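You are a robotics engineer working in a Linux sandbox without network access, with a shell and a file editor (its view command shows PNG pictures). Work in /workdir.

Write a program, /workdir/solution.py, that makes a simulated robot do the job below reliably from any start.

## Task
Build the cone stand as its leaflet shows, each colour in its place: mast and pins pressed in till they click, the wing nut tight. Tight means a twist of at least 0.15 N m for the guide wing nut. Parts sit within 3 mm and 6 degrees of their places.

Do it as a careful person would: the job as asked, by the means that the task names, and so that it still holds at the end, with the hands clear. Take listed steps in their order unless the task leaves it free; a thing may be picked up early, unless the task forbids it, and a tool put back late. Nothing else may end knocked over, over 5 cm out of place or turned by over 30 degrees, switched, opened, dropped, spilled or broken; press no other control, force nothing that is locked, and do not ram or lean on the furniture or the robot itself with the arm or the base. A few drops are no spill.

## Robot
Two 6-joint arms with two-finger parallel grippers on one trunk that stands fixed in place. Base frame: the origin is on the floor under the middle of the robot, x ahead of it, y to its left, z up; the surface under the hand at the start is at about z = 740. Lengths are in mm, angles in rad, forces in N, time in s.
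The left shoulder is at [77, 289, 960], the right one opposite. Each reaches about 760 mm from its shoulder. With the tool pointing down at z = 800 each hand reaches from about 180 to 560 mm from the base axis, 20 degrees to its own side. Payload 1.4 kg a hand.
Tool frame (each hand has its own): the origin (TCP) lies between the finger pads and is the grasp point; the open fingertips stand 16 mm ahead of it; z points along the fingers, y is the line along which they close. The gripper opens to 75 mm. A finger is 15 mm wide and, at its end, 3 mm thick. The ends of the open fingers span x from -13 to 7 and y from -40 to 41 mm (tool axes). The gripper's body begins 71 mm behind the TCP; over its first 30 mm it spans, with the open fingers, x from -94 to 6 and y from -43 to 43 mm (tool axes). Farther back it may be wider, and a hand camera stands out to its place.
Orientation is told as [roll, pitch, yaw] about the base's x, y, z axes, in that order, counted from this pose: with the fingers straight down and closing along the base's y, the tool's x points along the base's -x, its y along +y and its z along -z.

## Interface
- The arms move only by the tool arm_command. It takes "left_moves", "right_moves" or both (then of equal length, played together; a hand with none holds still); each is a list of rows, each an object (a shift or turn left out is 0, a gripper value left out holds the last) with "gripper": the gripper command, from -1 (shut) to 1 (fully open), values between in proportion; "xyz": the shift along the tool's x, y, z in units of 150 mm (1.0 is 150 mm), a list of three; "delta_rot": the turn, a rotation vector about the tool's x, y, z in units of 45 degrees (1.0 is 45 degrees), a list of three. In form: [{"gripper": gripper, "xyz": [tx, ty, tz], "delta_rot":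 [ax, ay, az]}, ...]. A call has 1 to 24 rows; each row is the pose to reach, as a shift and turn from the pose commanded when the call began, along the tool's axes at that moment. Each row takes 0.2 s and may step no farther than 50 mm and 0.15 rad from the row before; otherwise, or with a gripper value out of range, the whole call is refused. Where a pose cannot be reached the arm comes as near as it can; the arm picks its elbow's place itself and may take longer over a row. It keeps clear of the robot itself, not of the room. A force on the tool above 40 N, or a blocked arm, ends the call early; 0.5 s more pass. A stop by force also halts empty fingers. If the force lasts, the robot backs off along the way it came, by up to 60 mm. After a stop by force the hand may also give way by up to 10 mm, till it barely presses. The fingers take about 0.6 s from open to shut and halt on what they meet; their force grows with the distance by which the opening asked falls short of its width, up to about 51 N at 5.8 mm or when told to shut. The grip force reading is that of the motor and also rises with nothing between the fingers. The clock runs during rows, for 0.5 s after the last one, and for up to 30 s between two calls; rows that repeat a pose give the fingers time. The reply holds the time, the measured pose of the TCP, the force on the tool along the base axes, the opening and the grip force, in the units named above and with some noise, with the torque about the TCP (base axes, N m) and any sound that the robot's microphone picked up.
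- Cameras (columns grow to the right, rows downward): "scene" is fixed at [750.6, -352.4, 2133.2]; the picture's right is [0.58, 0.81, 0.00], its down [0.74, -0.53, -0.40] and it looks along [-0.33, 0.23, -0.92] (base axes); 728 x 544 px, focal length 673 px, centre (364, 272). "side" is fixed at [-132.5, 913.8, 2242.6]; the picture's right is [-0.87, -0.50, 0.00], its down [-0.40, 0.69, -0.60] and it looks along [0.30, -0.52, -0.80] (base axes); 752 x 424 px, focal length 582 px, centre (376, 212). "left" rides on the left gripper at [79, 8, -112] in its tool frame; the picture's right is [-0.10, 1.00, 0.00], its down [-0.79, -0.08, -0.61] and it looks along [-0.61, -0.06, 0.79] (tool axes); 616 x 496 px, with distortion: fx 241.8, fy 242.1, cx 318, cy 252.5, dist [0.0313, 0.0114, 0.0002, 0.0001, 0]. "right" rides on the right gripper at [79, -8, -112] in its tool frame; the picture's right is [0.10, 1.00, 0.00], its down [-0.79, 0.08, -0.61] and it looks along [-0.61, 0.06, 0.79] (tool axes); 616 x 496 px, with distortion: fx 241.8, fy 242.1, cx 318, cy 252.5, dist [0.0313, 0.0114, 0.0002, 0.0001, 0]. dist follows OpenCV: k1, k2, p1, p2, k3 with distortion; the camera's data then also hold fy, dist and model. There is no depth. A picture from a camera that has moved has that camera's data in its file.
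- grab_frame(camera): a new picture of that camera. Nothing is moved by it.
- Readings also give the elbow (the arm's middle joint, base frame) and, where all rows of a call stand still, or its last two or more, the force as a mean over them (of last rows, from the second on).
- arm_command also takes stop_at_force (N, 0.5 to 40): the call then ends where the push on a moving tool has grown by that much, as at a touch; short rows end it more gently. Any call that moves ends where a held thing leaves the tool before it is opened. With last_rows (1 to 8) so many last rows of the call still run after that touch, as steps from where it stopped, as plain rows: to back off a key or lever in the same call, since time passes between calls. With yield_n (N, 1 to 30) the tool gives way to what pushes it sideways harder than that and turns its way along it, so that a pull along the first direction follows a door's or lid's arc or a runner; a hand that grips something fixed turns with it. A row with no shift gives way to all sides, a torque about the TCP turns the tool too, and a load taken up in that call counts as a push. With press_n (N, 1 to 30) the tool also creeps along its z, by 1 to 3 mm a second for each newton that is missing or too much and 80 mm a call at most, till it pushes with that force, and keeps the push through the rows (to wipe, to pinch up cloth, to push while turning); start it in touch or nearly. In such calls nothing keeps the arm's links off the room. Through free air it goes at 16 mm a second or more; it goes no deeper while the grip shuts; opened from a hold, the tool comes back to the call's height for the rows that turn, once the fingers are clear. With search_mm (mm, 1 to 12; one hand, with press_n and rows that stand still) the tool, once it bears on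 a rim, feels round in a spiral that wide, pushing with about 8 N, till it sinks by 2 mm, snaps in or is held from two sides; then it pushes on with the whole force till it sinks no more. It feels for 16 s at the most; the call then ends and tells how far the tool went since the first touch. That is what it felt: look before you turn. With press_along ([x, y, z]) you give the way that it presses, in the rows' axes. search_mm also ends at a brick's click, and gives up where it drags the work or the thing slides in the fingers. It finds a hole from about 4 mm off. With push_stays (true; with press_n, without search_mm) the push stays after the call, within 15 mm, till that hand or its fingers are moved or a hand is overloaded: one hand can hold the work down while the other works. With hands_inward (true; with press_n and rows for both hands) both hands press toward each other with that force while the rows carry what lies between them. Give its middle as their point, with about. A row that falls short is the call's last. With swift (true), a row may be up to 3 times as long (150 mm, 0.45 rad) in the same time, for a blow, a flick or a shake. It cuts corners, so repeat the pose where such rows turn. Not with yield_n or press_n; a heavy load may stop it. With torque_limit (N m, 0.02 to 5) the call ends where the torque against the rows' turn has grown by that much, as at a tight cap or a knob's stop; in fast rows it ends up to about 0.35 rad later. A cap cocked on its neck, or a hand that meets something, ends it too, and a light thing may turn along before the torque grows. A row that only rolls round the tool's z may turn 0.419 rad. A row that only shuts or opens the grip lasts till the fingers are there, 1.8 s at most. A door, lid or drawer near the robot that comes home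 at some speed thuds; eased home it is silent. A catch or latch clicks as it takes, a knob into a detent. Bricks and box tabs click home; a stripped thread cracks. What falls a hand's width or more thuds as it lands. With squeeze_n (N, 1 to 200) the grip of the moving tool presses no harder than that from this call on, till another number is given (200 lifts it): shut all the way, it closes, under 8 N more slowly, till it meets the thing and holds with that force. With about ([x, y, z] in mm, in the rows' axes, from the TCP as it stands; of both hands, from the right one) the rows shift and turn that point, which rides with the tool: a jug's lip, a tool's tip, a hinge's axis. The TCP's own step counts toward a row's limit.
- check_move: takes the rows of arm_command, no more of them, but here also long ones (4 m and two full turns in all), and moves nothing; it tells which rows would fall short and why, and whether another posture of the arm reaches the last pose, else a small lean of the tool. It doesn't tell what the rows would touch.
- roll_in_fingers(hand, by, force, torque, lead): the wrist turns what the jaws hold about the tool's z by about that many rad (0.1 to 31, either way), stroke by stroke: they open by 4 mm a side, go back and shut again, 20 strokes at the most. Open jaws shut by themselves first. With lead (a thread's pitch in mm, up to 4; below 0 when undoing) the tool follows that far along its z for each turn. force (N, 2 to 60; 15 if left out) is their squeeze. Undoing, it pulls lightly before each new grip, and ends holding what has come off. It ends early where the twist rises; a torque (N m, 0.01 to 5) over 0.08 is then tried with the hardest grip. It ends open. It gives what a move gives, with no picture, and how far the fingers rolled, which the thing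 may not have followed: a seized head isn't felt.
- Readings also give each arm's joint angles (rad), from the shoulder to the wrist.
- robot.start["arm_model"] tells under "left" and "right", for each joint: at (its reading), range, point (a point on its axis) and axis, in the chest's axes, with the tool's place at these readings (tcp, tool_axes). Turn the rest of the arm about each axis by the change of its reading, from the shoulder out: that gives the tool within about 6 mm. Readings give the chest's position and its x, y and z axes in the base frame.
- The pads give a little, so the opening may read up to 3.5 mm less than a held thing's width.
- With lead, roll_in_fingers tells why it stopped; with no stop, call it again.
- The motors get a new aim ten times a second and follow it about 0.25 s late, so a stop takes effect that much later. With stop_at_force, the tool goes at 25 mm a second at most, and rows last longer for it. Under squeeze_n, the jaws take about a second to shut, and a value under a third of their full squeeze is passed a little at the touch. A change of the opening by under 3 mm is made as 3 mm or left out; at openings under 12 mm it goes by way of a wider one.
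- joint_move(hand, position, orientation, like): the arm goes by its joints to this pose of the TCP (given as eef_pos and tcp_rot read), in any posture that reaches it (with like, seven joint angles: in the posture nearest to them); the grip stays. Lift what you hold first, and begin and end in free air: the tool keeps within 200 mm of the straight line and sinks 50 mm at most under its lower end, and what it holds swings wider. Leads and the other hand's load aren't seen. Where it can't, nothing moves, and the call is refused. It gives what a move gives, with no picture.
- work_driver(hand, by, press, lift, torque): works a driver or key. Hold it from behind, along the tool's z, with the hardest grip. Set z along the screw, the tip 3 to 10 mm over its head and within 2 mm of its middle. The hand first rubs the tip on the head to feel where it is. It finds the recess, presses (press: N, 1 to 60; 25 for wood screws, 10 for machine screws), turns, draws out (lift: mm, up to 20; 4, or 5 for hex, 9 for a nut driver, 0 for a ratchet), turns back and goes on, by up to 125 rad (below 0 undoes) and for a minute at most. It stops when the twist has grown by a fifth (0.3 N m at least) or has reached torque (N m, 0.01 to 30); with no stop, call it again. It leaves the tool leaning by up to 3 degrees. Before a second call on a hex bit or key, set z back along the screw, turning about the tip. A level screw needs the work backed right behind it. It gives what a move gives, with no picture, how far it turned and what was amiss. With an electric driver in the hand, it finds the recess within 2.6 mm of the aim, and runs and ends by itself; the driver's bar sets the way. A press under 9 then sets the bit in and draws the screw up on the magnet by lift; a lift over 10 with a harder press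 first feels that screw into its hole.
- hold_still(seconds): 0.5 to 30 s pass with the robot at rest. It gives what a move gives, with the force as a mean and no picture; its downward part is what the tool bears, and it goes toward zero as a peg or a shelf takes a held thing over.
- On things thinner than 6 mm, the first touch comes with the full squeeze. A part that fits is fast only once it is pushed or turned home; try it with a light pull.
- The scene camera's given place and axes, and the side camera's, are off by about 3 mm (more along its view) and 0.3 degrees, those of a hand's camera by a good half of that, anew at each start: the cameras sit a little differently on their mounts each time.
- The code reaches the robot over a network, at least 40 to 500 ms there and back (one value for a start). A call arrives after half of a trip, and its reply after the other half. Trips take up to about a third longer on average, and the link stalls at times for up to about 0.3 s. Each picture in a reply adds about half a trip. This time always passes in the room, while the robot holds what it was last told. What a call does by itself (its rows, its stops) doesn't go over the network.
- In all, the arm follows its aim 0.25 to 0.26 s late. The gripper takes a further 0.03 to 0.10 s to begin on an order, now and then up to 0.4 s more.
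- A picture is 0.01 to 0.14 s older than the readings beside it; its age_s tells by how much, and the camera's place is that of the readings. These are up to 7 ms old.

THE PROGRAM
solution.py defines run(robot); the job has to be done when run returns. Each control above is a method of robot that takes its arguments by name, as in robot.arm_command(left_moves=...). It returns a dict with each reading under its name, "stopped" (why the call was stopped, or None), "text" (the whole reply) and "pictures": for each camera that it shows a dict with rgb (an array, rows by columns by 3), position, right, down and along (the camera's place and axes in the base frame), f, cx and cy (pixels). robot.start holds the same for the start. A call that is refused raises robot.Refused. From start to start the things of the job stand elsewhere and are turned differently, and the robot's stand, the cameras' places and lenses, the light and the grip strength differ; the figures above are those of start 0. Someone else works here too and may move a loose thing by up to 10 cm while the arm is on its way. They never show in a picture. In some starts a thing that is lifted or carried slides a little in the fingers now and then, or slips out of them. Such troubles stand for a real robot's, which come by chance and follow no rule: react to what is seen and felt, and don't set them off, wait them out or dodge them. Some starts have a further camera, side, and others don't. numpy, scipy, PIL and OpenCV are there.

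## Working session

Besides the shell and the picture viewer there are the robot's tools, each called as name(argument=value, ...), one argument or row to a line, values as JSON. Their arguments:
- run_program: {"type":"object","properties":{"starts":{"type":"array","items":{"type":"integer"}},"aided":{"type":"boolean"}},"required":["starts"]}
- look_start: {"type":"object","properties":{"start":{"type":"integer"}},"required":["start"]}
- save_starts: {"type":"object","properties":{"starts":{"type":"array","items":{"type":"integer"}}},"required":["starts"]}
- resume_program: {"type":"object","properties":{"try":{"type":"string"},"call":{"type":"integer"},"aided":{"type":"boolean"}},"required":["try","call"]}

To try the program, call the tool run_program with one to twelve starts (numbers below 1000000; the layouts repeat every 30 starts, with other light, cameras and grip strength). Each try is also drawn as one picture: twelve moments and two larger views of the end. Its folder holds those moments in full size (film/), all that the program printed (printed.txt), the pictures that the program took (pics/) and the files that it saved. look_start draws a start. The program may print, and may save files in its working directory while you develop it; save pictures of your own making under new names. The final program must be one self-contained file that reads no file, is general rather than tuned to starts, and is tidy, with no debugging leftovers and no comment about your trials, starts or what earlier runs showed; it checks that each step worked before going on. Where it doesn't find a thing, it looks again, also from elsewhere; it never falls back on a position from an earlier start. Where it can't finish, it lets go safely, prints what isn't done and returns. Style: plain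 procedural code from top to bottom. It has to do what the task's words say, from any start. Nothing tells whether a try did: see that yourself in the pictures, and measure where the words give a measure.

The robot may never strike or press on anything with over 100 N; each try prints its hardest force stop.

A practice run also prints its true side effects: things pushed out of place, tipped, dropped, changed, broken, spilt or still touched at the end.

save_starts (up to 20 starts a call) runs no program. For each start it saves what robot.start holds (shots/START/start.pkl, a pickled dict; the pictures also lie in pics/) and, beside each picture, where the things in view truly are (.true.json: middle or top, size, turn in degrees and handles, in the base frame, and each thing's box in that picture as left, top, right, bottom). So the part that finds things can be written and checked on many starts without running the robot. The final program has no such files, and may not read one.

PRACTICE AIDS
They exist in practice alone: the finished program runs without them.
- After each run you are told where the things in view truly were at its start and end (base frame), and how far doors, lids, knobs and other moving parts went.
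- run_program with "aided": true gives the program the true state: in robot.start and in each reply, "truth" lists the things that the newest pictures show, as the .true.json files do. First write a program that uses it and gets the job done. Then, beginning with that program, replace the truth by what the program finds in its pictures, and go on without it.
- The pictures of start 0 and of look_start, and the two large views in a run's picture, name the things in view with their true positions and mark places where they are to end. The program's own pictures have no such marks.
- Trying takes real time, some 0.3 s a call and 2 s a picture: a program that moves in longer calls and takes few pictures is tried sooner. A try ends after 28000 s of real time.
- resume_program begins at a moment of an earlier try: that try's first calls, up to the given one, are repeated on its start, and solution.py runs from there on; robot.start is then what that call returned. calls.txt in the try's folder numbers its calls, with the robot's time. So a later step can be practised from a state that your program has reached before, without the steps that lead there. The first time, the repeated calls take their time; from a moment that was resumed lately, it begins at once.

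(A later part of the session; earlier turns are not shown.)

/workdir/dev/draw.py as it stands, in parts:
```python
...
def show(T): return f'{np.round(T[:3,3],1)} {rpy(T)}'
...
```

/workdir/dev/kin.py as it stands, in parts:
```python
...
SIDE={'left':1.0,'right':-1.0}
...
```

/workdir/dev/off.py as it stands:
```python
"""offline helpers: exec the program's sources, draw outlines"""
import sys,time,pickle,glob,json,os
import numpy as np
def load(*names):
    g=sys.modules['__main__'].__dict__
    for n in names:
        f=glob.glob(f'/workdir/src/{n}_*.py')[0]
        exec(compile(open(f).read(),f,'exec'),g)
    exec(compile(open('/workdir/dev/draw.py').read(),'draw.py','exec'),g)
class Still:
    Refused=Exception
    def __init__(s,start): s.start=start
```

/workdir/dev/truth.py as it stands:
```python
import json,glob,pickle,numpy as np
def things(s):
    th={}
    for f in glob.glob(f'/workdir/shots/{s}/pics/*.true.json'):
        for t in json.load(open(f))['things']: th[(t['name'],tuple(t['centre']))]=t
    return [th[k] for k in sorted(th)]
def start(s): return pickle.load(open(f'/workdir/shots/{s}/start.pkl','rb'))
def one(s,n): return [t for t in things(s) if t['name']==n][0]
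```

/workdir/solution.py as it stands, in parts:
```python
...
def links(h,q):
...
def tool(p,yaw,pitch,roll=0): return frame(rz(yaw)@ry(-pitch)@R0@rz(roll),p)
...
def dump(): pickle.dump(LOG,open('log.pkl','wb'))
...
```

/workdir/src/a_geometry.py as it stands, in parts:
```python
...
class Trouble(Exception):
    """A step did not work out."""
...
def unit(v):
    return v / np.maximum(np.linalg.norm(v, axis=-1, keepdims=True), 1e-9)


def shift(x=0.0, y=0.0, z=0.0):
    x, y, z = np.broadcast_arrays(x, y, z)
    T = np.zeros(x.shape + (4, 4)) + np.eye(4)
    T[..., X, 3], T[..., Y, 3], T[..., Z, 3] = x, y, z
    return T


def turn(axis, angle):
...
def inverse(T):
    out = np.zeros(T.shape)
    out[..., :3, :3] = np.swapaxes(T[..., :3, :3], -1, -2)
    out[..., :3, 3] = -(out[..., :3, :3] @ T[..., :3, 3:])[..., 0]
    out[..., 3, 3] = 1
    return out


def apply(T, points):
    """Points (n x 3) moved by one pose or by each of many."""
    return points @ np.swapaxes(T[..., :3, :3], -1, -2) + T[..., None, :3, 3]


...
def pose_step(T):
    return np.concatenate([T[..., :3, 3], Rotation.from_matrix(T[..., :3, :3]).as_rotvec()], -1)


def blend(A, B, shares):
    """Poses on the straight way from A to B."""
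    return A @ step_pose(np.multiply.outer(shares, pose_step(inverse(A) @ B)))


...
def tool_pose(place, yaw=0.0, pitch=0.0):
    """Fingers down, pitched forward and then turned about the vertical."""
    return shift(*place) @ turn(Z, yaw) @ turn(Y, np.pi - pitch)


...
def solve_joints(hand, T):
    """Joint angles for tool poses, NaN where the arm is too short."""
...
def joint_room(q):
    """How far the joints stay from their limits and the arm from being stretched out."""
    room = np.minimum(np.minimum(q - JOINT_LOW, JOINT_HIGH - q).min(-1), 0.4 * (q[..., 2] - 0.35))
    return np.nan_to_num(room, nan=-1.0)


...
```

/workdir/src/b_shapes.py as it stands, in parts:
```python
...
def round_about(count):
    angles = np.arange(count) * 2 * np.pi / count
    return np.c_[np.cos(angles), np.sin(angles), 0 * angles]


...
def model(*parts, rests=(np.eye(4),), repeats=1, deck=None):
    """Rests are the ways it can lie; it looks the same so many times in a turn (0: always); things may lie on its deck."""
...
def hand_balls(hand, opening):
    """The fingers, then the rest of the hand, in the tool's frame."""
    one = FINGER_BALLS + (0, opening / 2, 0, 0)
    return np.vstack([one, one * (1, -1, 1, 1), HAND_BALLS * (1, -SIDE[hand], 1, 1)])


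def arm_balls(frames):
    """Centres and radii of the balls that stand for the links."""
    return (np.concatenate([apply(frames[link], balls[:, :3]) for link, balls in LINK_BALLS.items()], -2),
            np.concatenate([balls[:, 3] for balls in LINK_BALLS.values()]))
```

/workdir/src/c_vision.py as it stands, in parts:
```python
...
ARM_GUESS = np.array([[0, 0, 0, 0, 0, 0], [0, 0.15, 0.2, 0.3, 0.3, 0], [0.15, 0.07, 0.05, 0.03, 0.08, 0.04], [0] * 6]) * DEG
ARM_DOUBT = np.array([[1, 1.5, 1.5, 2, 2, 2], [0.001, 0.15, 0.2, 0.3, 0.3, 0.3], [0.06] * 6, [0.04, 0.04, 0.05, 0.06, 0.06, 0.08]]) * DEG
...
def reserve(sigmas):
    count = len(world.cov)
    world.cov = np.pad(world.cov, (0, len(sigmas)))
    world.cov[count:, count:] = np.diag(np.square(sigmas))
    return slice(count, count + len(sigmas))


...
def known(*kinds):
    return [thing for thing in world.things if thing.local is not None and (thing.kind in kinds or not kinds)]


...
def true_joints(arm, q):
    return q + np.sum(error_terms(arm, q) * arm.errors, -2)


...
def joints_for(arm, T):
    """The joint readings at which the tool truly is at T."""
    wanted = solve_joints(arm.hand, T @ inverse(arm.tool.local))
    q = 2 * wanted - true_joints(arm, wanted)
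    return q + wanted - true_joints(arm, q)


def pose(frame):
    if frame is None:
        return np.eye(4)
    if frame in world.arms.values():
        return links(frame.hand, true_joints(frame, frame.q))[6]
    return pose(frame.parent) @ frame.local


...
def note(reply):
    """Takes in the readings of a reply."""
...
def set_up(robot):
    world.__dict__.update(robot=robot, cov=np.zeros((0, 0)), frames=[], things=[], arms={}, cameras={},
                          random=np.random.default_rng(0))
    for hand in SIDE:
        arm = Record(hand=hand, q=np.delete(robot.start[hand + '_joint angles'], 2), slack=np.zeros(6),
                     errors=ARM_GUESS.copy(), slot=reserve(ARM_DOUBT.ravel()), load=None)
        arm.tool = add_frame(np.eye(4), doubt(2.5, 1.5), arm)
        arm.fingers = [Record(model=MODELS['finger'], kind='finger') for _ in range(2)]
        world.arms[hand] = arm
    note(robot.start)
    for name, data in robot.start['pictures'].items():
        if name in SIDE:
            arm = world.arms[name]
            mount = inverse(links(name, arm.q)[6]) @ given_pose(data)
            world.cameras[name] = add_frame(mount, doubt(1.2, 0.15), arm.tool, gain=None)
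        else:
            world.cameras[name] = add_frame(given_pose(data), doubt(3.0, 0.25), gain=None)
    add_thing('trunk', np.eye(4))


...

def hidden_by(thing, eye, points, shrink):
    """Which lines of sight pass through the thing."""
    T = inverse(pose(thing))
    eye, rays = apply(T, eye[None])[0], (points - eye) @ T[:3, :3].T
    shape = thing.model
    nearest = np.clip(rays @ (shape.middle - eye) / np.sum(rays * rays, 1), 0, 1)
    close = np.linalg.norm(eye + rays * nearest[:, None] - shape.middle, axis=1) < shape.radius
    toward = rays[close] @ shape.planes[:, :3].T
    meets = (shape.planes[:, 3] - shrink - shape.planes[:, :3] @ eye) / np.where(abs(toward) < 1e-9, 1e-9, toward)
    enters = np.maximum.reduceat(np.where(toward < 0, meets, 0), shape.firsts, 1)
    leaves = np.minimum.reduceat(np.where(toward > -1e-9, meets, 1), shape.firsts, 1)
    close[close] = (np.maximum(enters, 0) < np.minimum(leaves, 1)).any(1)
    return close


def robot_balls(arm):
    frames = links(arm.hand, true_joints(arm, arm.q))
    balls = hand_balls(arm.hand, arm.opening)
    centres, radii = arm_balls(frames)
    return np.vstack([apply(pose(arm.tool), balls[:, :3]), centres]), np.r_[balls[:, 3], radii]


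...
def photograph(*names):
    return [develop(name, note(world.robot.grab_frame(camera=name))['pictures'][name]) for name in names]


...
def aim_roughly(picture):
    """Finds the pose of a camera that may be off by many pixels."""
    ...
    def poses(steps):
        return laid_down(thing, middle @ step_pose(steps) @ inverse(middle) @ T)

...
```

```bash
cd /workdir/dev; cat > s2.py <<'EOF'
from off import *
load('a','b')
import truth
def minpitch(hand,p,room=0.05):
    s=SIDE[hand]; yaw=np.arctan2(p[1]-300*s,p[0]-60)
    ps=np.arange(-30,100,2.5)
    T=np.array([tool_pose(p,yaw,a*DEG) for a in ps])
    ok=joint_room(solve_joints(hand,T))>room
    return (int(ps[ok].min()) if ok.any() else 999)
for s in range(30):
    th=truth.things(s)
    b=truth.one(s,'stand base'); yaw=(b['yaw']+90+90)%180-90
    B=shift(*b['centre'][:2],740)@turn(Z,yaw*DEG)@shift(-30)
    pins=[apply(B,np.array([[0,y,0.]]))[0] for y in (95,0,-95)]
    sock=apply(B,np.array([[75,0,0.]]))[0]
    def both(p,z): return '%3d/%3d'%tuple(minpitch(h,(p[0],p[1],z)) for h in('left','right'))
    def grp(n,h,z): return ' '.join('%3d'%minpitch(h,(t['centre'][0],t['centre'][1],z)) for t in th if t['name']==n)
    print('%2d'%s,np.round(B[:2,3]).astype(int),'pins z880',*[both(p,880) for p in pins],'| sock 900',both(sock,900),'top 1000',both(sock,1000),'| dish',grp('cone dish','left',755),'| cone',grp('topstitch cone','left',830),'| hold',grp('cone holder','right',785),'| col',grp('mast collar','right',750))
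EOF
python3 s2.py
```

```text
 0 [401 -80] pins z880  -2/  2  12/ -7  30/-15 | sock 900  25/  5 top 1000  35/ 17 | dish -30 -30 -10 | cone -30 -30  10 | hold -30 -30   7 | col -30
 1 [450 -99] pins z880   7/  7  22/ -2  40/ -7 | sock 900  37/ 12 top 1000  47/ 25 | dish -30 -30   0 | cone -30 -10  22 | hold -30 -17   0 | col -30
 2 [498 -36] pins z880  10/ 25  22/ 12  37/  5 | sock 900  37/ 30 top 1000  45/ 40 | dish -30 -20   2 | cone -30 -15  37 | hold -30 -12  40 | col -30
 3 [399 -91] pins z880   0/  0  15/-10  30/-17 | sock 900  27/  2 top 1000  37/ 15 | dish -30 -30 -15 | cone -30 -22  15 | hold -30 -30 -22 | col  22
 4 [ 549 -136] pins z880  32/ 22  45/ 15  65/ 10 | sock 900  62/ 32 top 1000  70/ 42 | dish -25   5  30 | cone -30   0  40 | hold -30  10   0 | col -30
 5 [ 506 -113] pins z880  20/ 15  35/  7  52/  2 | sock 900  47/ 25 top 1000  57/ 35 | dish -30 -17  10 | cone -30   2  42 | hold -30 -30  32 | col -30
 6 [543  84] pins z880  10/ 52  17/ 37  27/ 25 | sock 900  35/ 52 top 1000  42/ 60 | dish -30 -12  17 | cone -20   2  30 | hold -12   2  50 | col -17
 7 [457 -45] pins z880   2/ 17  17/  2  32/ -5 | sock 900  30/ 20 top 1000  40/ 30 | dish -30 -25   2 | cone -30 -30 -15 | hold -30 -30 -10 | col -30
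 8 [501  75] pins z880   2/ 42  10/ 27  20/ 15 | sock 900  25/ 42 top 1000  37/ 52 | dish -30  10  42 | cone -30 -15   2 | hold  -5 -10  22 | col -30
 9 [459  20] pins z880  -2/ 27   7/ 12  22/  2 | sock 900  22/ 27 top 1000  32/ 37 | dish -30 -30  -5 | cone -30 -20  22 | hold -22  -5  22 | col -30
10 [ 501 -118] pins z880  22/ 15  35/  5  50/  0 | sock 900  50/ 22 top 1000  57/ 32 | dish -27 -12   7 | cone -30 -27  60 | hold -30 -12  35 | col -17
11 [396  81] pins z880 -15/ 30 -10/ 12   2/ -2 | sock 900   5/ 25 top 1000  17/ 35 | dish -30 -30 -17 | cone -30 -27  -2 | hold -30  10  15 | col -30
12 [ 552 -106] pins z880  30/ 27  42/ 17  55/  7 | sock 900  60/ 32 top 1000  67/ 42 | dish -30  -2  22 | cone -30 -10  37 | hold   0   5  45 | col   5
13 [502 -42] pins z880  10/ 25  25/ 12  37/  5 | sock 900  37/ 30 top 1000  47/ 40 | dish -30 -15  12 | cone -30  -7  25 | hold -30  -2  47 | col -30
14 [ 463 -105] pins z880  12/  7  27/  0  42/ -5 | sock 900  40/ 15 top 1000  50/ 27 | dish -30 -20   5 | cone -30 -27   5 | hold -30 -30  27 | col -10
15 [ 404 -110] pins z880   2/ -2  17/-10  35/-15 | sock 900  30/  2 top 1000  40/ 15 | dish -30 -27   0 | cone -30 -22   0 | hold -30 -27  27 | col -30
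16 [455  64] pins z880  -5/ 35   2/ 20  12/  5 | sock 900  17/ 32 top 1000  30/ 42 | dish -30 -30  -2 | cone -30 -15  20 | hold -30   7  40 | col -27
17 [507 -17] pins z880  10/ 30  22/ 17  35/  7 | sock 900  37/ 32 top 1000  45/ 42 | dish -30 -17  12 | cone -30   5  45 | hold -10  22  35 | col   2
18 [400  56] pins z880 -15/ 25  -5/  7   7/ -2 | sock 900   7/ 22 top 1000  20/ 32 | dish -30 -30 -17 | cone -30 -27 -12 | hold -27  12  12 | col -30
19 [458 -63] pins z880   5/ 15  20/  2  35/ -5 | sock 900  32/ 17 top 1000  42/ 30 | dish -30 -22  -2 | cone -30 -27   2 | hold -17  27  40 | col  20
20 [507 -45] pins z880  12/ 25  25/ 12  40/  5 | sock 900  40/ 30 top 1000  50/ 40 | dish -30 -15   7 | cone -30 -15   7 | hold -25   5  37 | col -30
21 [507 124] pins z880   0/ 52   5/ 37  15/ 22 | sock 900  22/ 52 top 1000  35/ 60 | dish -30 -20  10 | cone -30 -17  22 | hold  -5  -2  37 | col -30
22 [558 -36] pins z880  22/ 37  32/ 25  45/ 15 | sock 900  50/ 40 top 1000  57/ 50 | dish -27  -7  17 | cone -27 -10  42 | hold -30   2  50 | col  15
23 [507   5] pins z880   7/ 32  17/ 20  32/ 10 | sock 900  35/ 35 top 1000  45/ 45 | dish -30 -12  37 | cone -30 -17  -2 | hold -30  32  37 | col -30
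24 [ 464 -104] pins z880  12/ 10  27/  0  42/ -7 | sock 900  40/ 15 top 1000  50/ 27 | dish -30 -15  10 | cone -30 -30 -12 | hold -12   0  32 | col  15
25 [401  19] pins z880 -12/ 17  -2/  2  12/ -7 | sock 900  12/ 17 top 1000  22/ 30 | dish -30 -30 -15 | cone -30 -22  12 | hold -25 -27  20 | col -30
26 [500 -59] pins z880  12/ 22  25/ 10  40/  2 | sock 900  40/ 27 top 1000  50/ 37 | dish -30 -17   7 | cone -30 -20  45 | hold -10   0  -2 | col -30
27 [409 -97] pins z880   2/  0  17/ -7  35/-15 | sock 900  30/  5 top 1000  40/ 17 | dish -30 -30  -7 | cone -30 -20  20 | hold -30 -22 -12 | col -30
28 [504   2] pins z880   7/ 32  17/ 20  30/  7 | sock 900  35/ 35 top 1000  45/ 42 | dish -30 -20  37 | cone -25   0  15 | hold  -7   2  45 | col -15
29 [ 504 -115] pins z880  22/ 17  35/  5  50/  0 | sock 900  50/ 22 top 1000  57/ 35 | dish -20  10  55 | cone -30 -12   5 | hold -30  -2  37 | col  10
```

```bash
cd /workdir; cat dev/e3.py; head -50 runs/009_start0/printed.txt; tail -5 runs/009_start0/calls.txt | cut -c1-400; python3 - <<'EOF'
import pickle
L=pickle.load(open('runs/005_start0/log.pkl','rb'))
print(L[3]['r']['text']); print(L[3]['pic'].keys()); print(L[3]['r'].keys())
EOF
```

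```text
def run(robot):
    init(robot); D=np.radians; rng=np.random.default_rng(1); L=[]
    move('left',tool((330,250,980),0,D(10)))
    h='right'
    def go(qs,tag,**kw):
        send(h,[fk(h,q) for q in qs],**kw); r=S['r']
        L.append(dict(tag=tag,qs=np.array(qs),r={k:v for k,v in r.items() if k!='pictures'}))
    T=tool((480,-100,900),D(25),D(35))
    move(h,T); q=ik(h,T); q=q+D(2); go([q-D(1),q,q],'start')
    for i in range(30): q=q+D(.03); go([q],'tiny')
    for i in range(30): q=q+D(.1); go([q],'small')
    for i in range(20): q=q+D(.1)*np.eye(6)[0]; go([q],'j1')
    for i in range(20): q=q+D(.5)*np.eye(6)[5]; go([q],'j6')
    for i in range(10): go([q],'hold')
    for i in range(15): go([q-D(.1)*k/8 for k in range(1,9)],'slow') ; q=q-D(.1)
    for i in range(15): go([q-D(.4)*k/8 for k in range(1,9)],'slow2') ; q=q-D(.4)
    for i in range(10):
        go([q+D(1.0)*(-1)**k*(1-k/12) for k in range(13)],'dither')
    pickle.dump(L,open('log.pkl','wb'))
149 197.3 s arm_command
150 200.7 s arm_command
151 203.9 s arm_command
152 207.4 s arm_command
153 210.7 s arm_command
t: 14.1
left_eef_pos: [381.7, 62.4, 964.1]
left_tcp_rot: [0.011, -0.956, -1.304]
left_ft_force: [0.0, -0.2, 1.4]
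left_mean force: [-0.55, 0.38, 1.4]
left_moment: [0.08, 0.07, 0.06]
left_width: 74.9
left_finger_force: 0.1
left_joint angles: [0.424, 0.03, 0.0, 2.077, 0.291, 0.897, -0.604]
left_elbow: [85.2, 288.9, 1224.1]
right_eef_pos: [429.2, -131.1, 962.1]
right_tcp_rot: [-0.004, -0.007, 1.56]
right_ft_force: [-5.0, -3.9, -1.4]
right_mean force: [-5.05, -2.91, -2.42]
right_moment: [0.03, -0.06, -0.02]
right_width: 0.0
right_finger_force: 39.7
right_joint angles: [0.52, 0.623, 0.0, 1.075, 1.436, 1.567, -1.04]
right_elbow: [211.0, -212.9, 1174.1]
right joints allow a turn about the tool's z of: [3.142, -0.873]
chest position: [0.1, -0.2, 960.1]
chest axes: [[1.0, 0.0, 0.0], [0.0, 1.0, 0.0], [0.0, 0.0, 1.0]]
dict_keys(['position', 'right', 'down', 'along', 'f', 'cx', 'cy', 'fy', 'dist', 'model', 'age_s', 'rgb'])
dict_keys(['stopped', 'text', 't', 'left_eef_pos', 'left_tcp_rot', 'left_ft_force', 'left_mean force', 'left_moment', 'left_width', 'left_finger_force', 'left_joint angles', 'left_elbow', 'right_eef_pos', 'right_tcp_rot', 'right_ft_force', 'right_mean force', 'right_moment', 'right_width', 'right_finger_force', 'right_joint angles', 'right_elbow', "right joints allow a turn about the tool's z of", 'chest position', 'chest axes', 'truth'])
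```

```bash
cd /workdir; cat > src/d_motion.py <<'EOF'


# ---------------------------------------------------------------- room to move

def gaps_to(thing, centres, radii):
    """The gap between a thing and each ball."""
    shape = thing.model
    local = apply(inverse(pose(thing)), centres)
    gaps = np.linalg.norm(local - shape.middle, axis=-1) - shape.radius
    near = gaps - radii < 40
    gaps[near] = np.maximum.reduceat(local[near] @ shape.planes[:, :3].T - shape.planes[:, 3], shape.firsts, 1).min(1)
    return gaps - radii


def hand_gaps(arm, tools, opening, skip=(), other=True):
    """The room round the hand and arm at each of these reachable tool poses. Fingers need less of it than the rest."""
    balls = hand_balls(arm.hand, opening)
    balls[2 * len(FINGER_BALLS):, 3] += 4
    centres, radii = arm_balls(links(arm.hand, solve_joints(arm.hand, tools @ inverse(arm.tool.local))))
    centres, radii = np.concatenate([apply(tools, balls[:, :3]), centres], 1), np.r_[balls[:, 3], radii + 6]
    return ball_gaps(arm, centres, radii, skip, other)


def ball_gaps(arm, centres, radii, skip=(), other=True):
    gaps = np.full(len(centres), 40.0)
    low, high = centres.min((0, 1)) - 100, centres.max((0, 1)) + 100
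    for thing in known():
        middle = apply(pose(thing), thing.model.middle[None])[0]
        if thing not in skip and np.linalg.norm(np.clip(middle, low, high) - middle) < thing.model.radius:
            gaps = np.minimum(gaps, gaps_to(thing, centres, radii).min(1))
    if other:
        others, sizes = robot_balls(world.arms[OTHER[arm.hand]])
        for centre, size in zip(others, sizes):
            if (centre > low).all() and (centre < high).all():
                gaps = np.minimum(gaps, (np.linalg.norm(centres - centre, axis=2) - radii).min(1) - size - 8)
    return gaps


def path_gaps(arm, joints):
    """The room round the arm and what it holds at each of these true joint angles."""
    tools = links(arm.hand, joints)[6] @ arm.tool.local
    load = arm.load
    gaps = hand_gaps(arm, tools, arm.opening, (load,))
    if load:
        gaps = np.minimum(gaps, ball_gaps(arm, apply(tools @ load.local, load.model.skin), 0.0, (load,)))
    return gaps


def reach_room(arm, tools):
    return joint_room(joints_for(arm, tools))


def between(arm, a, b, step, turn_step):
    """Joint angles from a to b, so many that the tool and wrist step no farther than given."""
    tools = links(arm.hand, np.linspace(a, b, 13))[6]
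    steps = pose_step(inverse(tools[:-1]) @ tools[1:])
    count = 12 * max(np.linalg.norm(steps[:, :3], axis=1).max() / step, np.linalg.norm(steps[:, 3:], axis=1).max() / turn_step)
    return np.linspace(a, b, int(max(count, abs(b - a).max() / turn_step)) + 2)[1:]


def route(arm, goal, margin=18.0):
    """Corners, as true joint angles, of a free way to the goal. Close to its ends less room will do."""
    start = true_joints(arm, arm.q)
    ends = np.array([start, goal])
    end_tools, end_gaps = links(arm.hand, ends)[6], path_gaps(arm, ends)

    def free(a, b):
        joints = between(arm, a, b, 14, 0.07)
        apart = inverse(end_tools)[:, None] @ links(arm.hand, joints)[6]
        distances = np.linalg.norm(apart[..., :3, 3], axis=-1) + 40 * np.linalg.norm(apart[..., :3, :3] - np.eye(3), axis=(2, 3))
        return (path_gaps(arm, joints) > np.minimum(margin, (end_gaps[:, None] - 2 + 0.15 * distances).min(0))).all()

    def exits(end, tool):
        count = 60
        rises = world.random.uniform((-150, -60, 0), (40, 60, 220), (count, 3)) * np.linspace(0.25, 1.2, count)[:, None]
        rises[:4] = (0, 0, 40), (0, 0, 90), (-30, 0, 150), -80 * tool[:3, Z]
        pitches = world.random.uniform(0, 0.6, count) * (np.arange(count) >= 4)
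        joints = solve_joints(arm.hand, shift(*rises.T) @ tool @ turn(Y, -pitches))
        joints = np.vstack([joints[joint_room(joints) > 0.03], np.r_[end[0], PARKED[1:]]])
        return (via for via in joints if free(end, via))

    if free(start, goal):
        return [goal]
    firsts, lasts = [start], [goal]
    leaving, arriving = exits(start, end_tools[0]), exits(goal, end_tools[1])
    for _ in range(14):
        for found, rest, source in ((firsts, lasts, leaving), (lasts, firsts, arriving)):
            via = next(source, None)
            if via is None:
                continue
            found.append(via)
            for other in rest:
                if free(via, other):
                    first, last = (via, other) if found is firsts else (other, via)
                    return [first] * (first is not start) + [last] * (last is not goal) + [goal]
    return None


# ---------------------------------------------------------------- moving

FRICTION = np.array([0.28, 0.6, 0.35, 0.37, 0.38, 0.35]) * DEG
PARKED = np.array([-1.4, -0.5, 1.9, 1.0, np.pi / 2, 0.0])


def rows_for(arm, commands, opening=None):
    steps = pose_step(inverse(links(arm.hand, arm.q + arm.lead)[6]) @ links(arm.hand, commands)[6])
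    rows = [{'xyz': (step[:3] / 150).tolist(), 'delta_rot': (step[3:] / (np.pi / 4)).tolist()} for step in steps]
    if opening is not None:
        rows[0]['gripper'] = float(np.clip(opening / 37.5 - 1, -1, 1))
    return rows


def command(arm, commands, opening=None, **options):
    """One call. The lead is how far the command lies beyond the readings."""
    try:
        reply = note(world.robot.arm_command(**{arm.hand + '_moves': rows_for(arm, commands, opening)}, **options))
    except world.robot.Refused as refusal:
        raise Trouble(f'a move of the {arm.hand} arm was refused ({refusal})')
    arm.lead = np.zeros(6) if reply['stopped'] or 'press_n' in options else commands[-1] - arm.q
    return reply


def play(arm, joints, opening=None, **options):
    """Leads the arm through true joint angles, a row each, making up for friction and play. Ends at a stop."""
    for part in np.array_split(joints, 1 + (len(joints) - 1) // 20):
        before, arm.lead = true_joints(arm, arm.q), np.clip(arm.lead, -FRICTION, FRICTION)
        readings = 2 * part - true_joints(arm, part)
        readings += part - true_joints(arm, readings)
        lead, slack, commands = arm.lead, arm.slack, []
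        for wanted, reading in zip(part, readings):
            lead = np.clip(lead + 4 * (wanted - before), -FRICTION, FRICTION)
            slack = np.clip(slack + (wanted - before) / (0.1 * DEG), -1, 1)
            commands.append(reading + lead + arm.errors[2] * (slack - arm.slack))
            before = wanted
        reply = command(arm, np.array(commands), opening, **options)
        if reply['stopped']:
            break
    return reply


def travel(arm, goal, opening=None):
    """Goes through free air to true joint angles."""
    for _ in range(3):
        corners = route(arm, goal)
        if corners is None:
            raise Trouble(f'no free way for the {arm.hand} arm')
        legs = [between(arm, a, b, 36, 0.11) for a, b in zip([true_joints(arm, arm.q)] + corners, corners)]
        if not play(arm, np.vstack([np.vstack([leg, leg[-1]]) for leg in legs]), opening)['stopped']:
            return
    raise Trouble(f'the {arm.hand} arm is held up')


def joints_at(arm, T):
    return solve_joints(arm.hand, T @ inverse(arm.tool.local))


def glide(arm, T, step=10.0, **options):
    """Moves the tool straight to T."""
    here = pose(arm.tool)
    way = pose_step(inverse(here) @ T)
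    count = int(max(np.linalg.norm(way[:3]) / step, np.linalg.norm(way[3:]) / (0.006 * step))) + 1
    joints = joints_at(arm, blend(here, T, np.arange(1, count + 1) / count))
    if joint_room(joints).min() < -0.04:
        raise Trouble(f'the {arm.hand} arm cannot reach')
    return play(arm, np.vstack([joints, joints[-1]]), **options)


def park(arm):
    if abs(arm.q - PARKED).max() > 0.2:
        travel(arm, PARKED)


# ---------------------------------------------------------------- looking

def sight_lines_free(eyes, points, skip=()):
    """For each eye, the share of the points that no thing hides."""
    starts, ends = np.repeat(eyes, len(points), 0), np.tile(points, (len(eyes), 1))
    hidden = np.any([hidden_by(thing, starts, ends, 0.5) for thing in known() if thing not in skip], 0)
    return 1 - hidden.reshape(len(eyes), -1).mean(1)


def view_poses(arm, point, distances, pitches):
    """Tool poses from which the hand's camera has the point in the clear part of its picture."""
    yaws, pitches, distances, rises = (a.ravel() for a in np.meshgrid(np.arange(0, 360, 15) * DEG, np.array(pitches) * DEG,
                                                                    distances, (0.25, 0.6)))
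    seen = apply(world.cameras[arm.hand].local, unit(np.c_[0 * rises, -rises, 1 + 0 * rises]) * distances[:, None])
    tools = tool_pose(point, yaws, pitches) @ shift(*-seen.T)
    return tools[reach_room(arm, tools) > 0.08]


def look_at(arm, point, distance=200.0, unlike=()):
    """Takes a picture of the place from a free spot, if it can from another direction than the given ones."""
    tools = view_poses(arm, point, distance * np.array([1, 1.25, 1.6]), (-15, 0, 15, 30, 45, 60))
    if not len(tools):
        return None
    eyes = (tools @ world.cameras[arm.hand].local)[:, :3, 3]
    sights = unit(eyes - point)
    joints = joints_at(arm, tools)
    costs = (np.linalg.norm(eyes - point, axis=1) / distance + 1.5 * (1 - sights[:, Z])
             + 0.15 * abs(joints - arm.q).max(1) - 2 * sight_lines_free(eyes, point + 12 * round_about(4) + (0, 0, 25)))
    for direction in unlike:
        costs += 8 * np.maximum(sights @ direction - 0.85, 0)
    order = np.argsort(costs)[:150]
    for i in order[path_gaps(arm, joints[order]) > 25][:4]:
        if route(arm, joints[i]):
            travel(arm, joints[i])
            picture, = photograph(arm.hand)
            aim_roughly(picture)
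            picture.direction = sights[i]
            return picture
    return None
EOF
python3 - <<'EOF'
import re
p='/workdir/src/c_vision.py'; s=open(p).read()
old=s[s.index('def hidden_by('):s.index('def robot_balls(')]
new='''def hidden_by(thing, eyes, points, shrink):
    """Which lines of sight pass through the thing."""
    T = inverse(pose(thing))
    eyes, rays = apply(T, eyes + 0 * points), (points - eyes) @ T[:3, :3].T
    shape = thing.model
    nearest = np.clip(np.sum(rays * (shape.middle - eyes), 1) / np.sum(rays * rays, 1), 0, 1)
    close = np.linalg.norm(eyes + rays * nearest[:, None] - shape.middle, axis=1) < shape.radius
    toward = rays[close] @ shape.planes[:, :3].T
    meets = (shape.planes[:, 3] - shrink - eyes[close] @ shape.planes[:, :3].T) / np.where(abs(toward) < 1e-9, 1e-9, toward)
    enters = np.maximum.reduceat(np.where(toward < 0, meets, 0), shape.firsts, 1)
    leaves = np.minimum.reduceat(np.where(toward > -1e-9, meets, 1), shape.firsts, 1)
    close[close] = (np.maximum(enters, 0) < np.minimum(leaves, 1)).any(1)
    return close


'''
s=s.replace(old,new)
s=s.replace("errors=ARM_GUESS.copy(), slot=reserve(ARM_DOUBT.ravel()), load=None)","lead=np.zeros(6), errors=ARM_GUESS.copy(), slot=reserve(ARM_DOUBT.ravel()), load=None)")
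open(p,'w').write(s)
EOF
cat > dev/p1.py <<'EOF'


def run(robot):
    import pickle
    set_up(robot)
    log=[]
    def snap(name):
        r=note(robot.grab_frame(camera=name)); log.append((name,r))
    for arm in world.arms.values():
        a=true_joints(arm,arm.q); b=np.r_[a[0],PARKED[1:]]
        r=play(arm,np.vstack([between(arm,a,b,36,.11),between(arm,b,PARKED,36,.11),PARKED]))
        print(arm.hand,r['stopped'],np.round((true_joints(arm,arm.q)-PARKED)/DEG,2))
    snap('scene')
    for h,arm in world.arms.items():
        s=SIDE[h]
        for p,yaw,pitch in (((330,230*s,1080),-10*s,35),((380,120*s,1000),-35*s,15),((330,250*s,960),0,-5),((450,200*s,990),20*s,20)):
            if h=='right': p=(p[0],p[1]-80,p[2])
            q=joints_at(arm,tool_pose(p,yaw*DEG,pitch*DEG))
            if joint_room(q)<.02: print('no',p); continue
            r=play(arm,np.vstack([between(arm,true_joints(arm,arm.q),q,36,.11),q]))
            print(h,r['stopped'],np.round((true_joints(arm,arm.q)-q)/DEG,2))
            snap(h)
        a=true_joints(arm,arm.q); b=np.r_[a[0],PARKED[1:]]
        if h=='left': play(arm,np.vstack([between(arm,a,b,36,.11),between(arm,b,PARKED,36,.11),PARKED]))
    pickle.dump((robot.start,log),open('log.pkl','wb'))
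EOF
cat src/[a-d]_*.py dev/p1.py > solution.py; cd dev; cat > s3.py <<'EOF'
from off import *
load('a','b','c','d')
for h in SIDE: print(show(links(h,PARKED)[6]))
for p,yaw,pitch in (((330,230,1080),-10,35),((380,120,1000),-35,15),((330,250,960),0,-5),((450,200,990),20,20)):
    print(joint_room(solve_joints('left',tool_pose(p,yaw*DEG,pitch*DEG))))
EOF
python3 s3.py
```

```text
[ 103.3  550.8 1085.5] [-180.    42.5  -99.8]
[ 103.3 -550.8 1085.5] [180.   42.5  99.8]
0.44801186259236636
0.34146220554751383
0.19664616020548542
0.3838062800864266
```

```bash
cd /workdir; sed -i 's/^PARKED = .*/PARKED = np.array([-1.4, -0.5, 1.75, 1.0, np.pi \/ 2, 0.0])/' src/d_motion.py; cat src/[a-d]_*.py dev/p1.py > solution.py; python3 -c "import solution"
```

```text
(no output)
```

run_program(
  starts=[4,11,12,19,21,24,29],
)

```text
start 4: the program crashed; ended at 11 s after 4 calls; force stops 0; side effects: none; picture: runs/010_start4/film.png
truly, at the start (base frame, mm): stand base middle [579.0, -135.0, 762.0], turned -89.0 degrees; cone dish middle [378.0, 108.0, 748.0], turned -111.0 degrees; felt pad middle [460.0, -344.0, 760.0], turned -179.0 degrees; cone holder middle [342.0, -365.0, 773.0], turned 98.0 degrees; topstitch cone middle [526.0, 200.0, 798.0], turned -38.0 degrees; cone dish middle [518.0, 87.0, 748.0], turned -179.0 degrees; felt pad middle [461.0, -416.0, 760.0], turned -179.0 degrees; cone holder middle [528.0, -400.0, 773.0], turned 3.0 degrees; topstitch cone middle [699.0, 236.0, 798.0], turned -16.0 degrees; cone dish middle [630.0, 90.0, 748.0], turned 175.0 degrees; felt pad middle [463.0, -488.0, 760.0], turned -179.0 degrees; cone holder middle [505.0, -570.0, 765.0], turned -155.0 degrees; topstitch cone middle [337.0, 242.0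, 798.0], turned -15.0 degrees; mast collar middle [391.0, -300.0, 752.0], turned 50.0 degrees; thread guide middle [430.0, -144.0, 758.0], turned -93.0 degrees; brass washer middle [381.0, -417.0, 758.0], turned -179.0 degrees
truly, at the end (base frame, mm): stand base middle [579.0, -135.0, 762.0], turned -89.0 degrees; cone dish middle [378.0, 108.0, 748.0], turned -111.0 degrees; felt pad middle [460.0, -344.0, 760.0], turned -179.0 degrees; cone holder middle [342.0, -365.0, 773.0], turned 98.0 degrees; topstitch cone middle [526.0, 200.0, 798.0], turned -38.0 degrees; cone dish middle [518.0, 87.0, 748.0], turned -179.0 degrees; felt pad middle [461.0, -416.0, 760.0], turned -179.0 degrees; cone holder middle [528.0, -400.0, 773.0], turned 3.0 degrees; topstitch cone middle [699.0, 236.0, 798.0], turned -16.0 degrees; cone dish middle [630.0, 90.0, 748.0], turned 175.0 degrees; felt pad middle [463.0, -488.0, 760.0], turned -179.0 degrees; cone holder middle [505.0, -570.0, 765.0], turned -155.0 degrees; topstitch cone middle [337.0, 242.0, 798.0], turned -15.0 degrees; mast collar middle [391.0, -300.0, 752.0], turned 50.0 degrees; thread guide middle [430.0, -144.0, 758.0], turned -93.0 degrees; brass washer middle [381.0, -417.0, 758.0], turned -179.0 degrees
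left None [-0.55  0.73 -0.4  -0.6  -0.28 -0.18]
right None [-0.08 -0.23 -0.16 -0.79 -0.83  0.09]
Traceback (most recent call last):
  File "solution.py", line 1224, in run
    snap('scene')
    ~~~~^^^^^^^^^
  File "solution.py", line 1219, in snap
    r=note(robot.grab_frame(camera=name)); log.append((name,r))
  File "solution.py", line 486, in note
    T = shift(*reply[hand + '_eef_pos'])
               ~~~~~^^^^^^^^^^^^^^^^^^^
KeyError: 'left_eef_pos'

start 11: the program crashed; ended at 13 s after 5 calls; force stops 0; side effects: none; picture: runs/010_start11/film.png
truly, at the start (base frame, mm): stand base middle [426.0, 81.0, 762.0], turned -90.0 degrees; cone dish middle [235.0, 289.0, 748.0], turned 118.0 degrees; felt pad middle [315.0, -113.0, 760.0], turned 180.0 degrees; cone holder middle [239.0, -241.0, 773.0], turned -17.0 degrees; topstitch cone middle [352.0, 449.0, 798.0], turned -1.0 degrees; cone dish middle [353.0, 349.0, 748.0], turned -177.0 degrees; felt pad middle [315.0, -185.0, 760.0], turned 180.0 degrees; cone holder middle [593.0, -233.0, 765.0], turned 154.0 degrees; topstitch cone middle [497.0, 460.0, 798.0], turned 94.0 degrees; cone dish middle [470.0, 338.0, 748.0], turned -175.0 degrees; felt pad middle [315.0, -257.0, 760.0], turned 180.0 degrees; cone holder middle [561.0, -156.0, 765.0], turned 25.0 degrees; topstitch cone middle [222.0, 461.0, 798.0], turned -59.0 degrees; mast collar middle [211.0, -139.0, 755.0], turned -67.0 degrees; thread guide middle [289.0, 64.0, 758.0], turned -92.0 degrees; brass washer middle [235.0, -185.0, 758.0], turned 180.0 degrees
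truly, at the end (base frame, mm): stand base middle [426.0, 81.0, 762.0], turned -90.0 degrees; cone dish middle [235.0, 289.0, 748.0], turned 118.0 degrees; felt pad middle [315.0, -113.0, 760.0], turned 180.0 degrees; cone holder middle [239.0, -241.0, 773.0], turned -17.0 degrees; topstitch cone middle [352.0, 449.0, 798.0], turned -1.0 degrees; cone dish middle [353.0, 349.0, 748.0], turned -177.0 degrees; felt pad middle [315.0, -185.0, 760.0], turned 180.0 degrees; cone holder middle [593.0, -233.0, 765.0], turned 154.0 degrees; topstitch cone middle [497.0, 460.0, 798.0], turned 94.0 degrees; cone dish middle [470.0, 338.0, 748.0], turned -175.0 degrees; felt pad middle [315.0, -257.0, 760.0], turned 180.0 degrees; cone holder middle [561.0, -156.0, 765.0], turned 25.0 degrees; topstitch cone middle [222.0, 461.0, 798.0], turned -59.0 degrees; mast collar middle [211.0, -139.0, 755.0], turned -67.0 degrees; thread guide middle [289.0, 64.0, 758.0], turned -92.0 degrees; brass washer middle [235.0, -185.0, 758.0], turned 180.0 degrees
left None [-0.04  0.27  0.56 -0.53  0.4   0.68]
right None [ 0.17 -0.09  0.1  -0.52  0.36 -0.02]
Traceback (most recent call last):
  File "solution.py", line 1224, in run
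    snap('scene')
    ~~~~^^^^^^^^^
  File "solution.py", line 1219, in snap
    r=note(robot.grab_frame(camera=name)); log.append((name,r))
  File "solution.py", line 486, in note
    T = shift(*reply[hand + '_eef_pos'])
               ~~~~~^^^^^^^^^^^^^^^^^^^
KeyError: 'left_eef_pos'

start 12: the program crashed; ended at 12 s after 4 calls; force stops 0; side effects: none; picture: runs/010_start12/film.png
truly, at the start (base frame, mm): stand base middle [582.0, -109.0, 762.0], turned -96.0 degrees; cone dish middle [355.0, 131.0, 748.0], turned 4.0 degrees; felt pad middle [463.0, -319.0, 760.0], turned 177.0 degrees; cone holder middle [555.0, -386.0, 773.0], turned -66.0 degrees; topstitch cone middle [482.0, 254.0, 798.0], turned -80.0 degrees; cone dish middle [496.0, 116.0, 748.0], turned 172.0 degrees; felt pad middle [459.0, -391.0, 760.0], turned 177.0 degrees; cone holder middle [474.0, -546.0, 765.0], turned 4.0 degrees; topstitch cone middle [691.0, 239.0, 798.0], turned 170.0 degrees; cone dish middle [611.0, 120.0, 748.0], turned -173.0 degrees; felt pad middle [455.0, -463.0, 760.0], turned 177.0 degrees; cone holder middle [715.0, -412.0, 765.0], turned -16.0 degrees; topstitch cone middle [365.0, 264.0, 798.0], turned 11.0 degrees; mast collar middle [433.0, 34.0, 747.0], turned -109.0 degrees; thread guide middle [426.0, -126.0, 754.0], turned -93.0 degrees; brass washer middle [379.0, -387.0, 758.0], turned 177.0 degrees
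truly, at the end (base frame, mm): stand base middle [582.0, -109.0, 762.0], turned -96.0 degrees; cone dish middle [355.0, 131.0, 748.0], turned 4.0 degrees; felt pad middle [463.0, -319.0, 760.0], turned 177.0 degrees; cone holder middle [555.0, -386.0, 773.0], turned -66.0 degrees; topstitch cone middle [482.0, 254.0, 798.0], turned -80.0 degrees; cone dish middle [496.0, 116.0, 748.0], turned 172.0 degrees; felt pad middle [459.0, -391.0, 760.0], turned 177.0 degrees; cone holder middle [474.0, -546.0, 765.0], turned 4.0 degrees; topstitch cone middle [691.0, 239.0, 798.0], turned 170.0 degrees; cone dish middle [611.0, 120.0, 748.0], turned -173.0 degrees; felt pad middle [455.0, -463.0, 760.0], turned 177.0 degrees; cone holder middle [715.0, -412.0, 765.0], turned -16.0 degrees; topstitch cone middle [365.0, 264.0, 798.0], turned 11.0 degrees; mast collar middle [433.0, 34.0, 747.0], turned -109.0 degrees; thread guide middle [426.0, -126.0, 754.0], turned -93.0 degrees; brass washer middle [379.0, -387.0, 758.0], turned 177.0 degrees
left None [-0.66  0.49  0.05 -0.08 -0.07  0.06]
right None [-0.43 -0.57  0.23 -0.56 -0.73  0.12]
Traceback (most recent call last):
  File "solution.py", line 1224, in run
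    snap('scene')
    ~~~~^^^^^^^^^
  File "solution.py", line 1219, in snap
    r=note(robot.grab_frame(camera=name)); log.append((name,r))
  File "solution.py", line 486, in note
    T = shift(*reply[hand + '_eef_pos'])
               ~~~~~^^^^^^^^^^^^^^^^^^^
KeyError: 'left_eef_pos'

start 19: the program crashed; ended at 12 s after 5 calls; force stops 0; side effects: none; picture: runs/010_start19/film.png
truly, at the start (base frame, mm): stand base middle [488.0, -63.0, 762.0], turned -90.0 degrees; cone dish middle [281.0, 149.0, 748.0], turned 51.0 degrees; felt pad middle [365.0, -263.0, 760.0], turned -180.0 degrees; cone holder middle [708.0, -352.0, 765.0], turned -63.0 degrees; topstitch cone middle [383.0, 280.0, 798.0], turned -165.0 degrees; cone dish middle [416.0, 162.0, 748.0], turned -179.0 degrees; felt pad middle [365.0, -335.0, 760.0], turned -180.0 degrees; cone holder middle [463.0, -285.0, 773.0], turned -88.0 degrees; topstitch cone middle [540.0, 288.0, 798.0], turned -124.0 degrees; cone dish middle [521.0, 180.0, 748.0], turned 180.0 degrees; felt pad middle [365.0, -407.0, 760.0], turned -180.0 degrees; cone holder middle [656.0, -278.0, 765.0], turned -66.0 degrees; topstitch cone middle [271.0, 304.0, 798.0], turned 62.0 degrees; mast collar middle [613.0, -406.0, 747.0], turned -171.0 degrees; thread guide middle [338.0, -53.0, 758.0], turned -89.0 degrees; brass washer middle [285.0, -335.0, 758.0], turned 180.0 degrees
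truly, at the end (base frame, mm): stand base middle [488.0, -63.0, 762.0], turned -90.0 degrees; cone dish middle [281.0, 149.0, 748.0], turned 51.0 degrees; felt pad middle [365.0, -263.0, 760.0], turned -180.0 degrees; cone holder middle [708.0, -352.0, 765.0], turned -63.0 degrees; topstitch cone middle [383.0, 280.0, 798.0], turned -165.0 degrees; cone dish middle [416.0, 162.0, 748.0], turned -179.0 degrees; felt pad middle [365.0, -335.0, 760.0], turned -180.0 degrees; cone holder middle [463.0, -285.0, 773.0], turned -88.0 degrees; topstitch cone middle [540.0, 288.0, 798.0], turned -124.0 degrees; cone dish middle [521.0, 180.0, 748.0], turned 180.0 degrees; felt pad middle [365.0, -407.0, 760.0], turned -180.0 degrees; cone holder middle [656.0, -278.0, 765.0], turned -66.0 degrees; topstitch cone middle [271.0, 304.0, 798.0], turned 62.0 degrees; mast collar middle [613.0, -406.0, 747.0], turned -171.0 degrees; thread guide middle [338.0, -53.0, 758.0], turned -89.0 degrees; brass washer middle [285.0, -335.0, 758.0], turned 180.0 degrees
left None [-0.7   0.76 -0.25 -0.28 -0.63 -0.1 ]
right None [-0.31  0.68 -0.46 -0.5   0.11 -0.55]
Traceback (most recent call last):
  File "solution.py", line 1224, in run
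    snap('scene')
    ~~~~^^^^^^^^^
  File "solution.py", line 1219, in snap
    r=note(robot.grab_frame(camera=name)); log.append((name,r))
  File "solution.py", line 486, in note
    T = shift(*reply[hand + '_eef_pos'])
               ~~~~~^^^^^^^^^^^^^^^^^^^
KeyError: 'left_eef_pos'

start 21: the program crashed; ended at 11 s after 5 calls; force stops 0; side effects: none; picture: runs/010_start21/film.png
truly, at the start (base frame, mm): stand base middle [537.0, 124.0, 762.0], turned -90.0 degrees; cone dish middle [344.0, 349.0, 748.0], turned -10.0 degrees; felt pad middle [410.0, -105.0, 760.0], turned -180.0 degrees; cone holder middle [681.0, -146.0, 765.0], turned 9.0 degrees; topstitch cone middle [400.0, 474.0, 798.0], turned 40.0 degrees; cone dish middle [453.0, 330.0, 748.0], turned 180.0 degrees; felt pad middle [411.0, -177.0, 760.0], turned -180.0 degrees; cone holder middle [492.0, -149.0, 773.0], turned -153.0 degrees; topstitch cone middle [600.0, 454.0, 798.0], turned -163.0 degrees; cone dish middle [585.0, 330.0, 748.0], turned 178.0 degrees; felt pad middle [412.0, -249.0, 760.0], turned -180.0 degrees; cone holder middle [526.0, -265.0, 773.0], turned -81.0 degrees; topstitch cone middle [297.0, 467.0, 798.0], turned 149.0 degrees; mast collar middle [296.0, -272.0, 755.0], turned 86.0 degrees; thread guide middle [382.0, 80.0, 758.0], turned -96.0 degrees; brass washer middle [331.0, -178.0, 758.0], turned -180.0 degrees
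truly, at the end (base frame, mm): stand base middle [537.0, 124.0, 762.0], turned -90.0 degrees; cone dish middle [344.0, 349.0, 748.0], turned -10.0 degrees; felt pad middle [410.0, -105.0, 760.0], turned -180.0 degrees; cone holder middle [681.0, -146.0, 765.0], turned 9.0 degrees; topstitch cone middle [400.0, 474.0, 798.0], turned 40.0 degrees; cone dish middle [453.0, 330.0, 748.0], turned 180.0 degrees; felt pad middle [411.0, -177.0, 760.0], turned -180.0 degrees; cone holder middle [492.0, -149.0, 773.0], turned -153.0 degrees; topstitch cone middle [600.0, 454.0, 798.0], turned -163.0 degrees; cone dish middle [585.0, 330.0, 748.0], turned 178.0 degrees; felt pad middle [412.0, -249.0, 760.0], turned -180.0 degrees; cone holder middle [526.0, -265.0, 773.0], turned -81.0 degrees; topstitch cone middle [297.0, 467.0, 798.0], turned 149.0 degrees; mast collar middle [296.0, -272.0, 755.0], turned 86.0 degrees; thread guide middle [382.0, 80.0, 758.0], turned -96.0 degrees; brass washer middle [331.0, -178.0, 758.0], turned -180.0 degrees
left None [-0.62  0.53 -0.53  0.05 -0.18  0.16]
right None [ 0.19  0.53 -0.31 -0.4   0.43 -0.  ]
Traceback (most recent call last):
  File "solution.py", line 1224, in run
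    snap('scene')
    ~~~~^^^^^^^^^
  File "solution.py", line 1219, in snap
    r=note(robot.grab_frame(camera=name)); log.append((name,r))
  File "solution.py", line 486, in note
    T = shift(*reply[hand + '_eef_pos'])
               ~~~~~^^^^^^^^^^^^^^^^^^^
KeyError: 'left_eef_pos'

start 24: the program crashed; ended at 13 s after 4 calls; force stops 0; side effects: none; picture: runs/010_start24/film.png
truly, at the start (base frame, mm): stand base middle [494.0, -105.0, 762.0], turned -92.0 degrees; cone dish middle [303.0, 87.0, 748.0], turned -112.0 degrees; felt pad middle [365.0, -313.0, 760.0], turned 180.0 degrees; cone holder middle [480.0, -523.0, 765.0], turned 77.0 degrees; topstitch cone middle [333.0, 261.0, 798.0], turned 172.0 degrees; cone dish middle [438.0, 128.0, 748.0], turned 81.0 degrees; felt pad middle [365.0, -385.0, 760.0], turned 180.0 degrees; cone holder middle [651.0, -479.0, 765.0], turned -66.0 degrees; topstitch cone middle [474.0, 274.0, 798.0], turned 173.0 degrees; cone dish middle [583.0, 220.0, 748.0], turned -12.0 degrees; felt pad middle [365.0, -457.0, 760.0], turned 180.0 degrees; cone holder middle [472.0, -387.0, 773.0], turned 85.0 degrees; topstitch cone middle [249.0, 230.0, 798.0], turned 172.0 degrees; mast collar middle [599.0, -384.0, 747.0], turned -177.0 degrees; thread guide middle [334.0, -105.0, 763.0], turned 89.0 degrees; brass washer middle [285.0, -385.0, 758.0], turned 180.0 degrees
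truly, at the end (base frame, mm): stand base middle [494.0, -105.0, 762.0], turned -92.0 degrees; cone dish middle [303.0, 87.0, 748.0], turned -112.0 degrees; felt pad middle [365.0, -313.0, 760.0], turned 180.0 degrees; cone holder middle [480.0, -523.0, 765.0], turned 77.0 degrees; topstitch cone middle [333.0, 261.0, 798.0], turned 172.0 degrees; cone dish middle [438.0, 128.0, 748.0], turned 81.0 degrees; felt pad middle [365.0, -385.0, 760.0], turned 180.0 degrees; cone holder middle [651.0, -479.0, 765.0], turned -66.0 degrees; topstitch cone middle [474.0, 274.0, 798.0], turned 173.0 degrees; cone dish middle [583.0, 220.0, 748.0], turned -12.0 degrees; felt pad middle [365.0, -457.0, 760.0], turned 180.0 degrees; cone holder middle [472.0, -387.0, 773.0], turned 85.0 degrees; topstitch cone middle [249.0, 230.0, 798.0], turned 172.0 degrees; mast collar middle [599.0, -384.0, 747.0], turned -177.0 degrees; thread guide middle [334.0, -105.0, 763.0], turned 89.0 degrees; brass washer middle [285.0, -385.0, 758.0], turned 180.0 degrees
left None [-0.27 -0.33  0.18 -0.1  -0.44  0.26]
right None [ 0.07 -0.39 -0.17  0.22 -0.42  0.19]
Traceback (most recent call last):
  File "solution.py", line 1224, in run
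    snap('scene')
    ~~~~^^^^^^^^^
  File "solution.py", line 1219, in snap
    r=note(robot.grab_frame(camera=name)); log.append((name,r))
  File "solution.py", line 486, in note
    T = shift(*reply[hand + '_eef_pos'])
               ~~~~~^^^^^^^^^^^^^^^^^^^
KeyError: 'left_eef_pos'

start 29: the program crashed; ended at 12 s after 4 calls; force stops 0; side effects: none; picture: runs/010_start29/film.png
truly, at the start (base frame, mm): stand base middle [534.0, -116.0, 762.0], turned -92.0 degrees; cone dish middle [403.0, 107.0, 748.0], turned -77.0 degrees; felt pad middle [415.0, -313.0, 760.0], turned 180.0 degrees; cone holder middle [687.0, -399.0, 765.0], turned 99.0 degrees; topstitch cone middle [461.0, 221.0, 798.0], turned 180.0 degrees; cone dish middle [758.0, 233.0, 748.0], turned -99.0 degrees; felt pad middle [415.0, -385.0, 760.0], turned 180.0 degrees; cone holder middle [315.0, -325.0, 773.0], turned 126.0 degrees; topstitch cone middle [546.0, 236.0, 798.0], turned -169.0 degrees; cone dish middle [548.0, 108.0, 748.0], turned 15.0 degrees; felt pad middle [415.0, -457.0, 760.0], turned 180.0 degrees; cone holder middle [513.0, -409.0, 773.0], turned -12.0 degrees; topstitch cone middle [332.0, 261.0, 798.0], turned 112.0 degrees; mast collar middle [545.0, -513.0, 747.0], turned -47.0 degrees; thread guide middle [382.0, -77.0, 758.0], turned -82.0 degrees; brass washer middle [335.0, -385.0, 758.0], turned 180.0 degrees
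truly, at the end (base frame, mm): stand base middle [534.0, -116.0, 762.0], turned -92.0 degrees; cone dish middle [403.0, 107.0, 748.0], turned -77.0 degrees; felt pad middle [415.0, -313.0, 760.0], turned 180.0 degrees; cone holder middle [687.0, -399.0, 765.0], turned 99.0 degrees; topstitch cone middle [461.0, 221.0, 798.0], turned 180.0 degrees; cone dish middle [758.0, 233.0, 748.0], turned -99.0 degrees; felt pad middle [415.0, -385.0, 760.0], turned 180.0 degrees; cone holder middle [315.0, -325.0, 773.0], turned 126.0 degrees; topstitch cone middle [546.0, 236.0, 798.0], turned -169.0 degrees; cone dish middle [548.0, 108.0, 748.0], turned 15.0 degrees; felt pad middle [415.0, -457.0, 760.0], turned 180.0 degrees; cone holder middle [513.0, -409.0, 773.0], turned -12.0 degrees; topstitch cone middle [332.0, 261.0, 798.0], turned 112.0 degrees; mast collar middle [545.0, -513.0, 747.0], turned -47.0 degrees; thread guide middle [382.0, -77.0, 758.0], turned -82.0 degrees; brass washer middle [335.0, -385.0, 758.0], turned 180.0 degrees
left None [-0.18  0.47  0.49 -0.13 -0.38 -0.24]
right None [-0.15 -0.28 -0.28 -0.41 -0.64  0.02]
Traceback (most recent call last):
  File "solution.py", line 1224, in run
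    snap('scene')
    ~~~~^^^^^^^^^
  File "solution.py", line 1219, in snap
    r=note(robot.grab_frame(camera=name)); log.append((name,r))
  File "solution.py", line 486, in note
    T = shift(*reply[hand + '_eef_pos'])
               ~~~~~^^^^^^^^^^^^^^^^^^^
KeyError: 'left_eef_pos'
```

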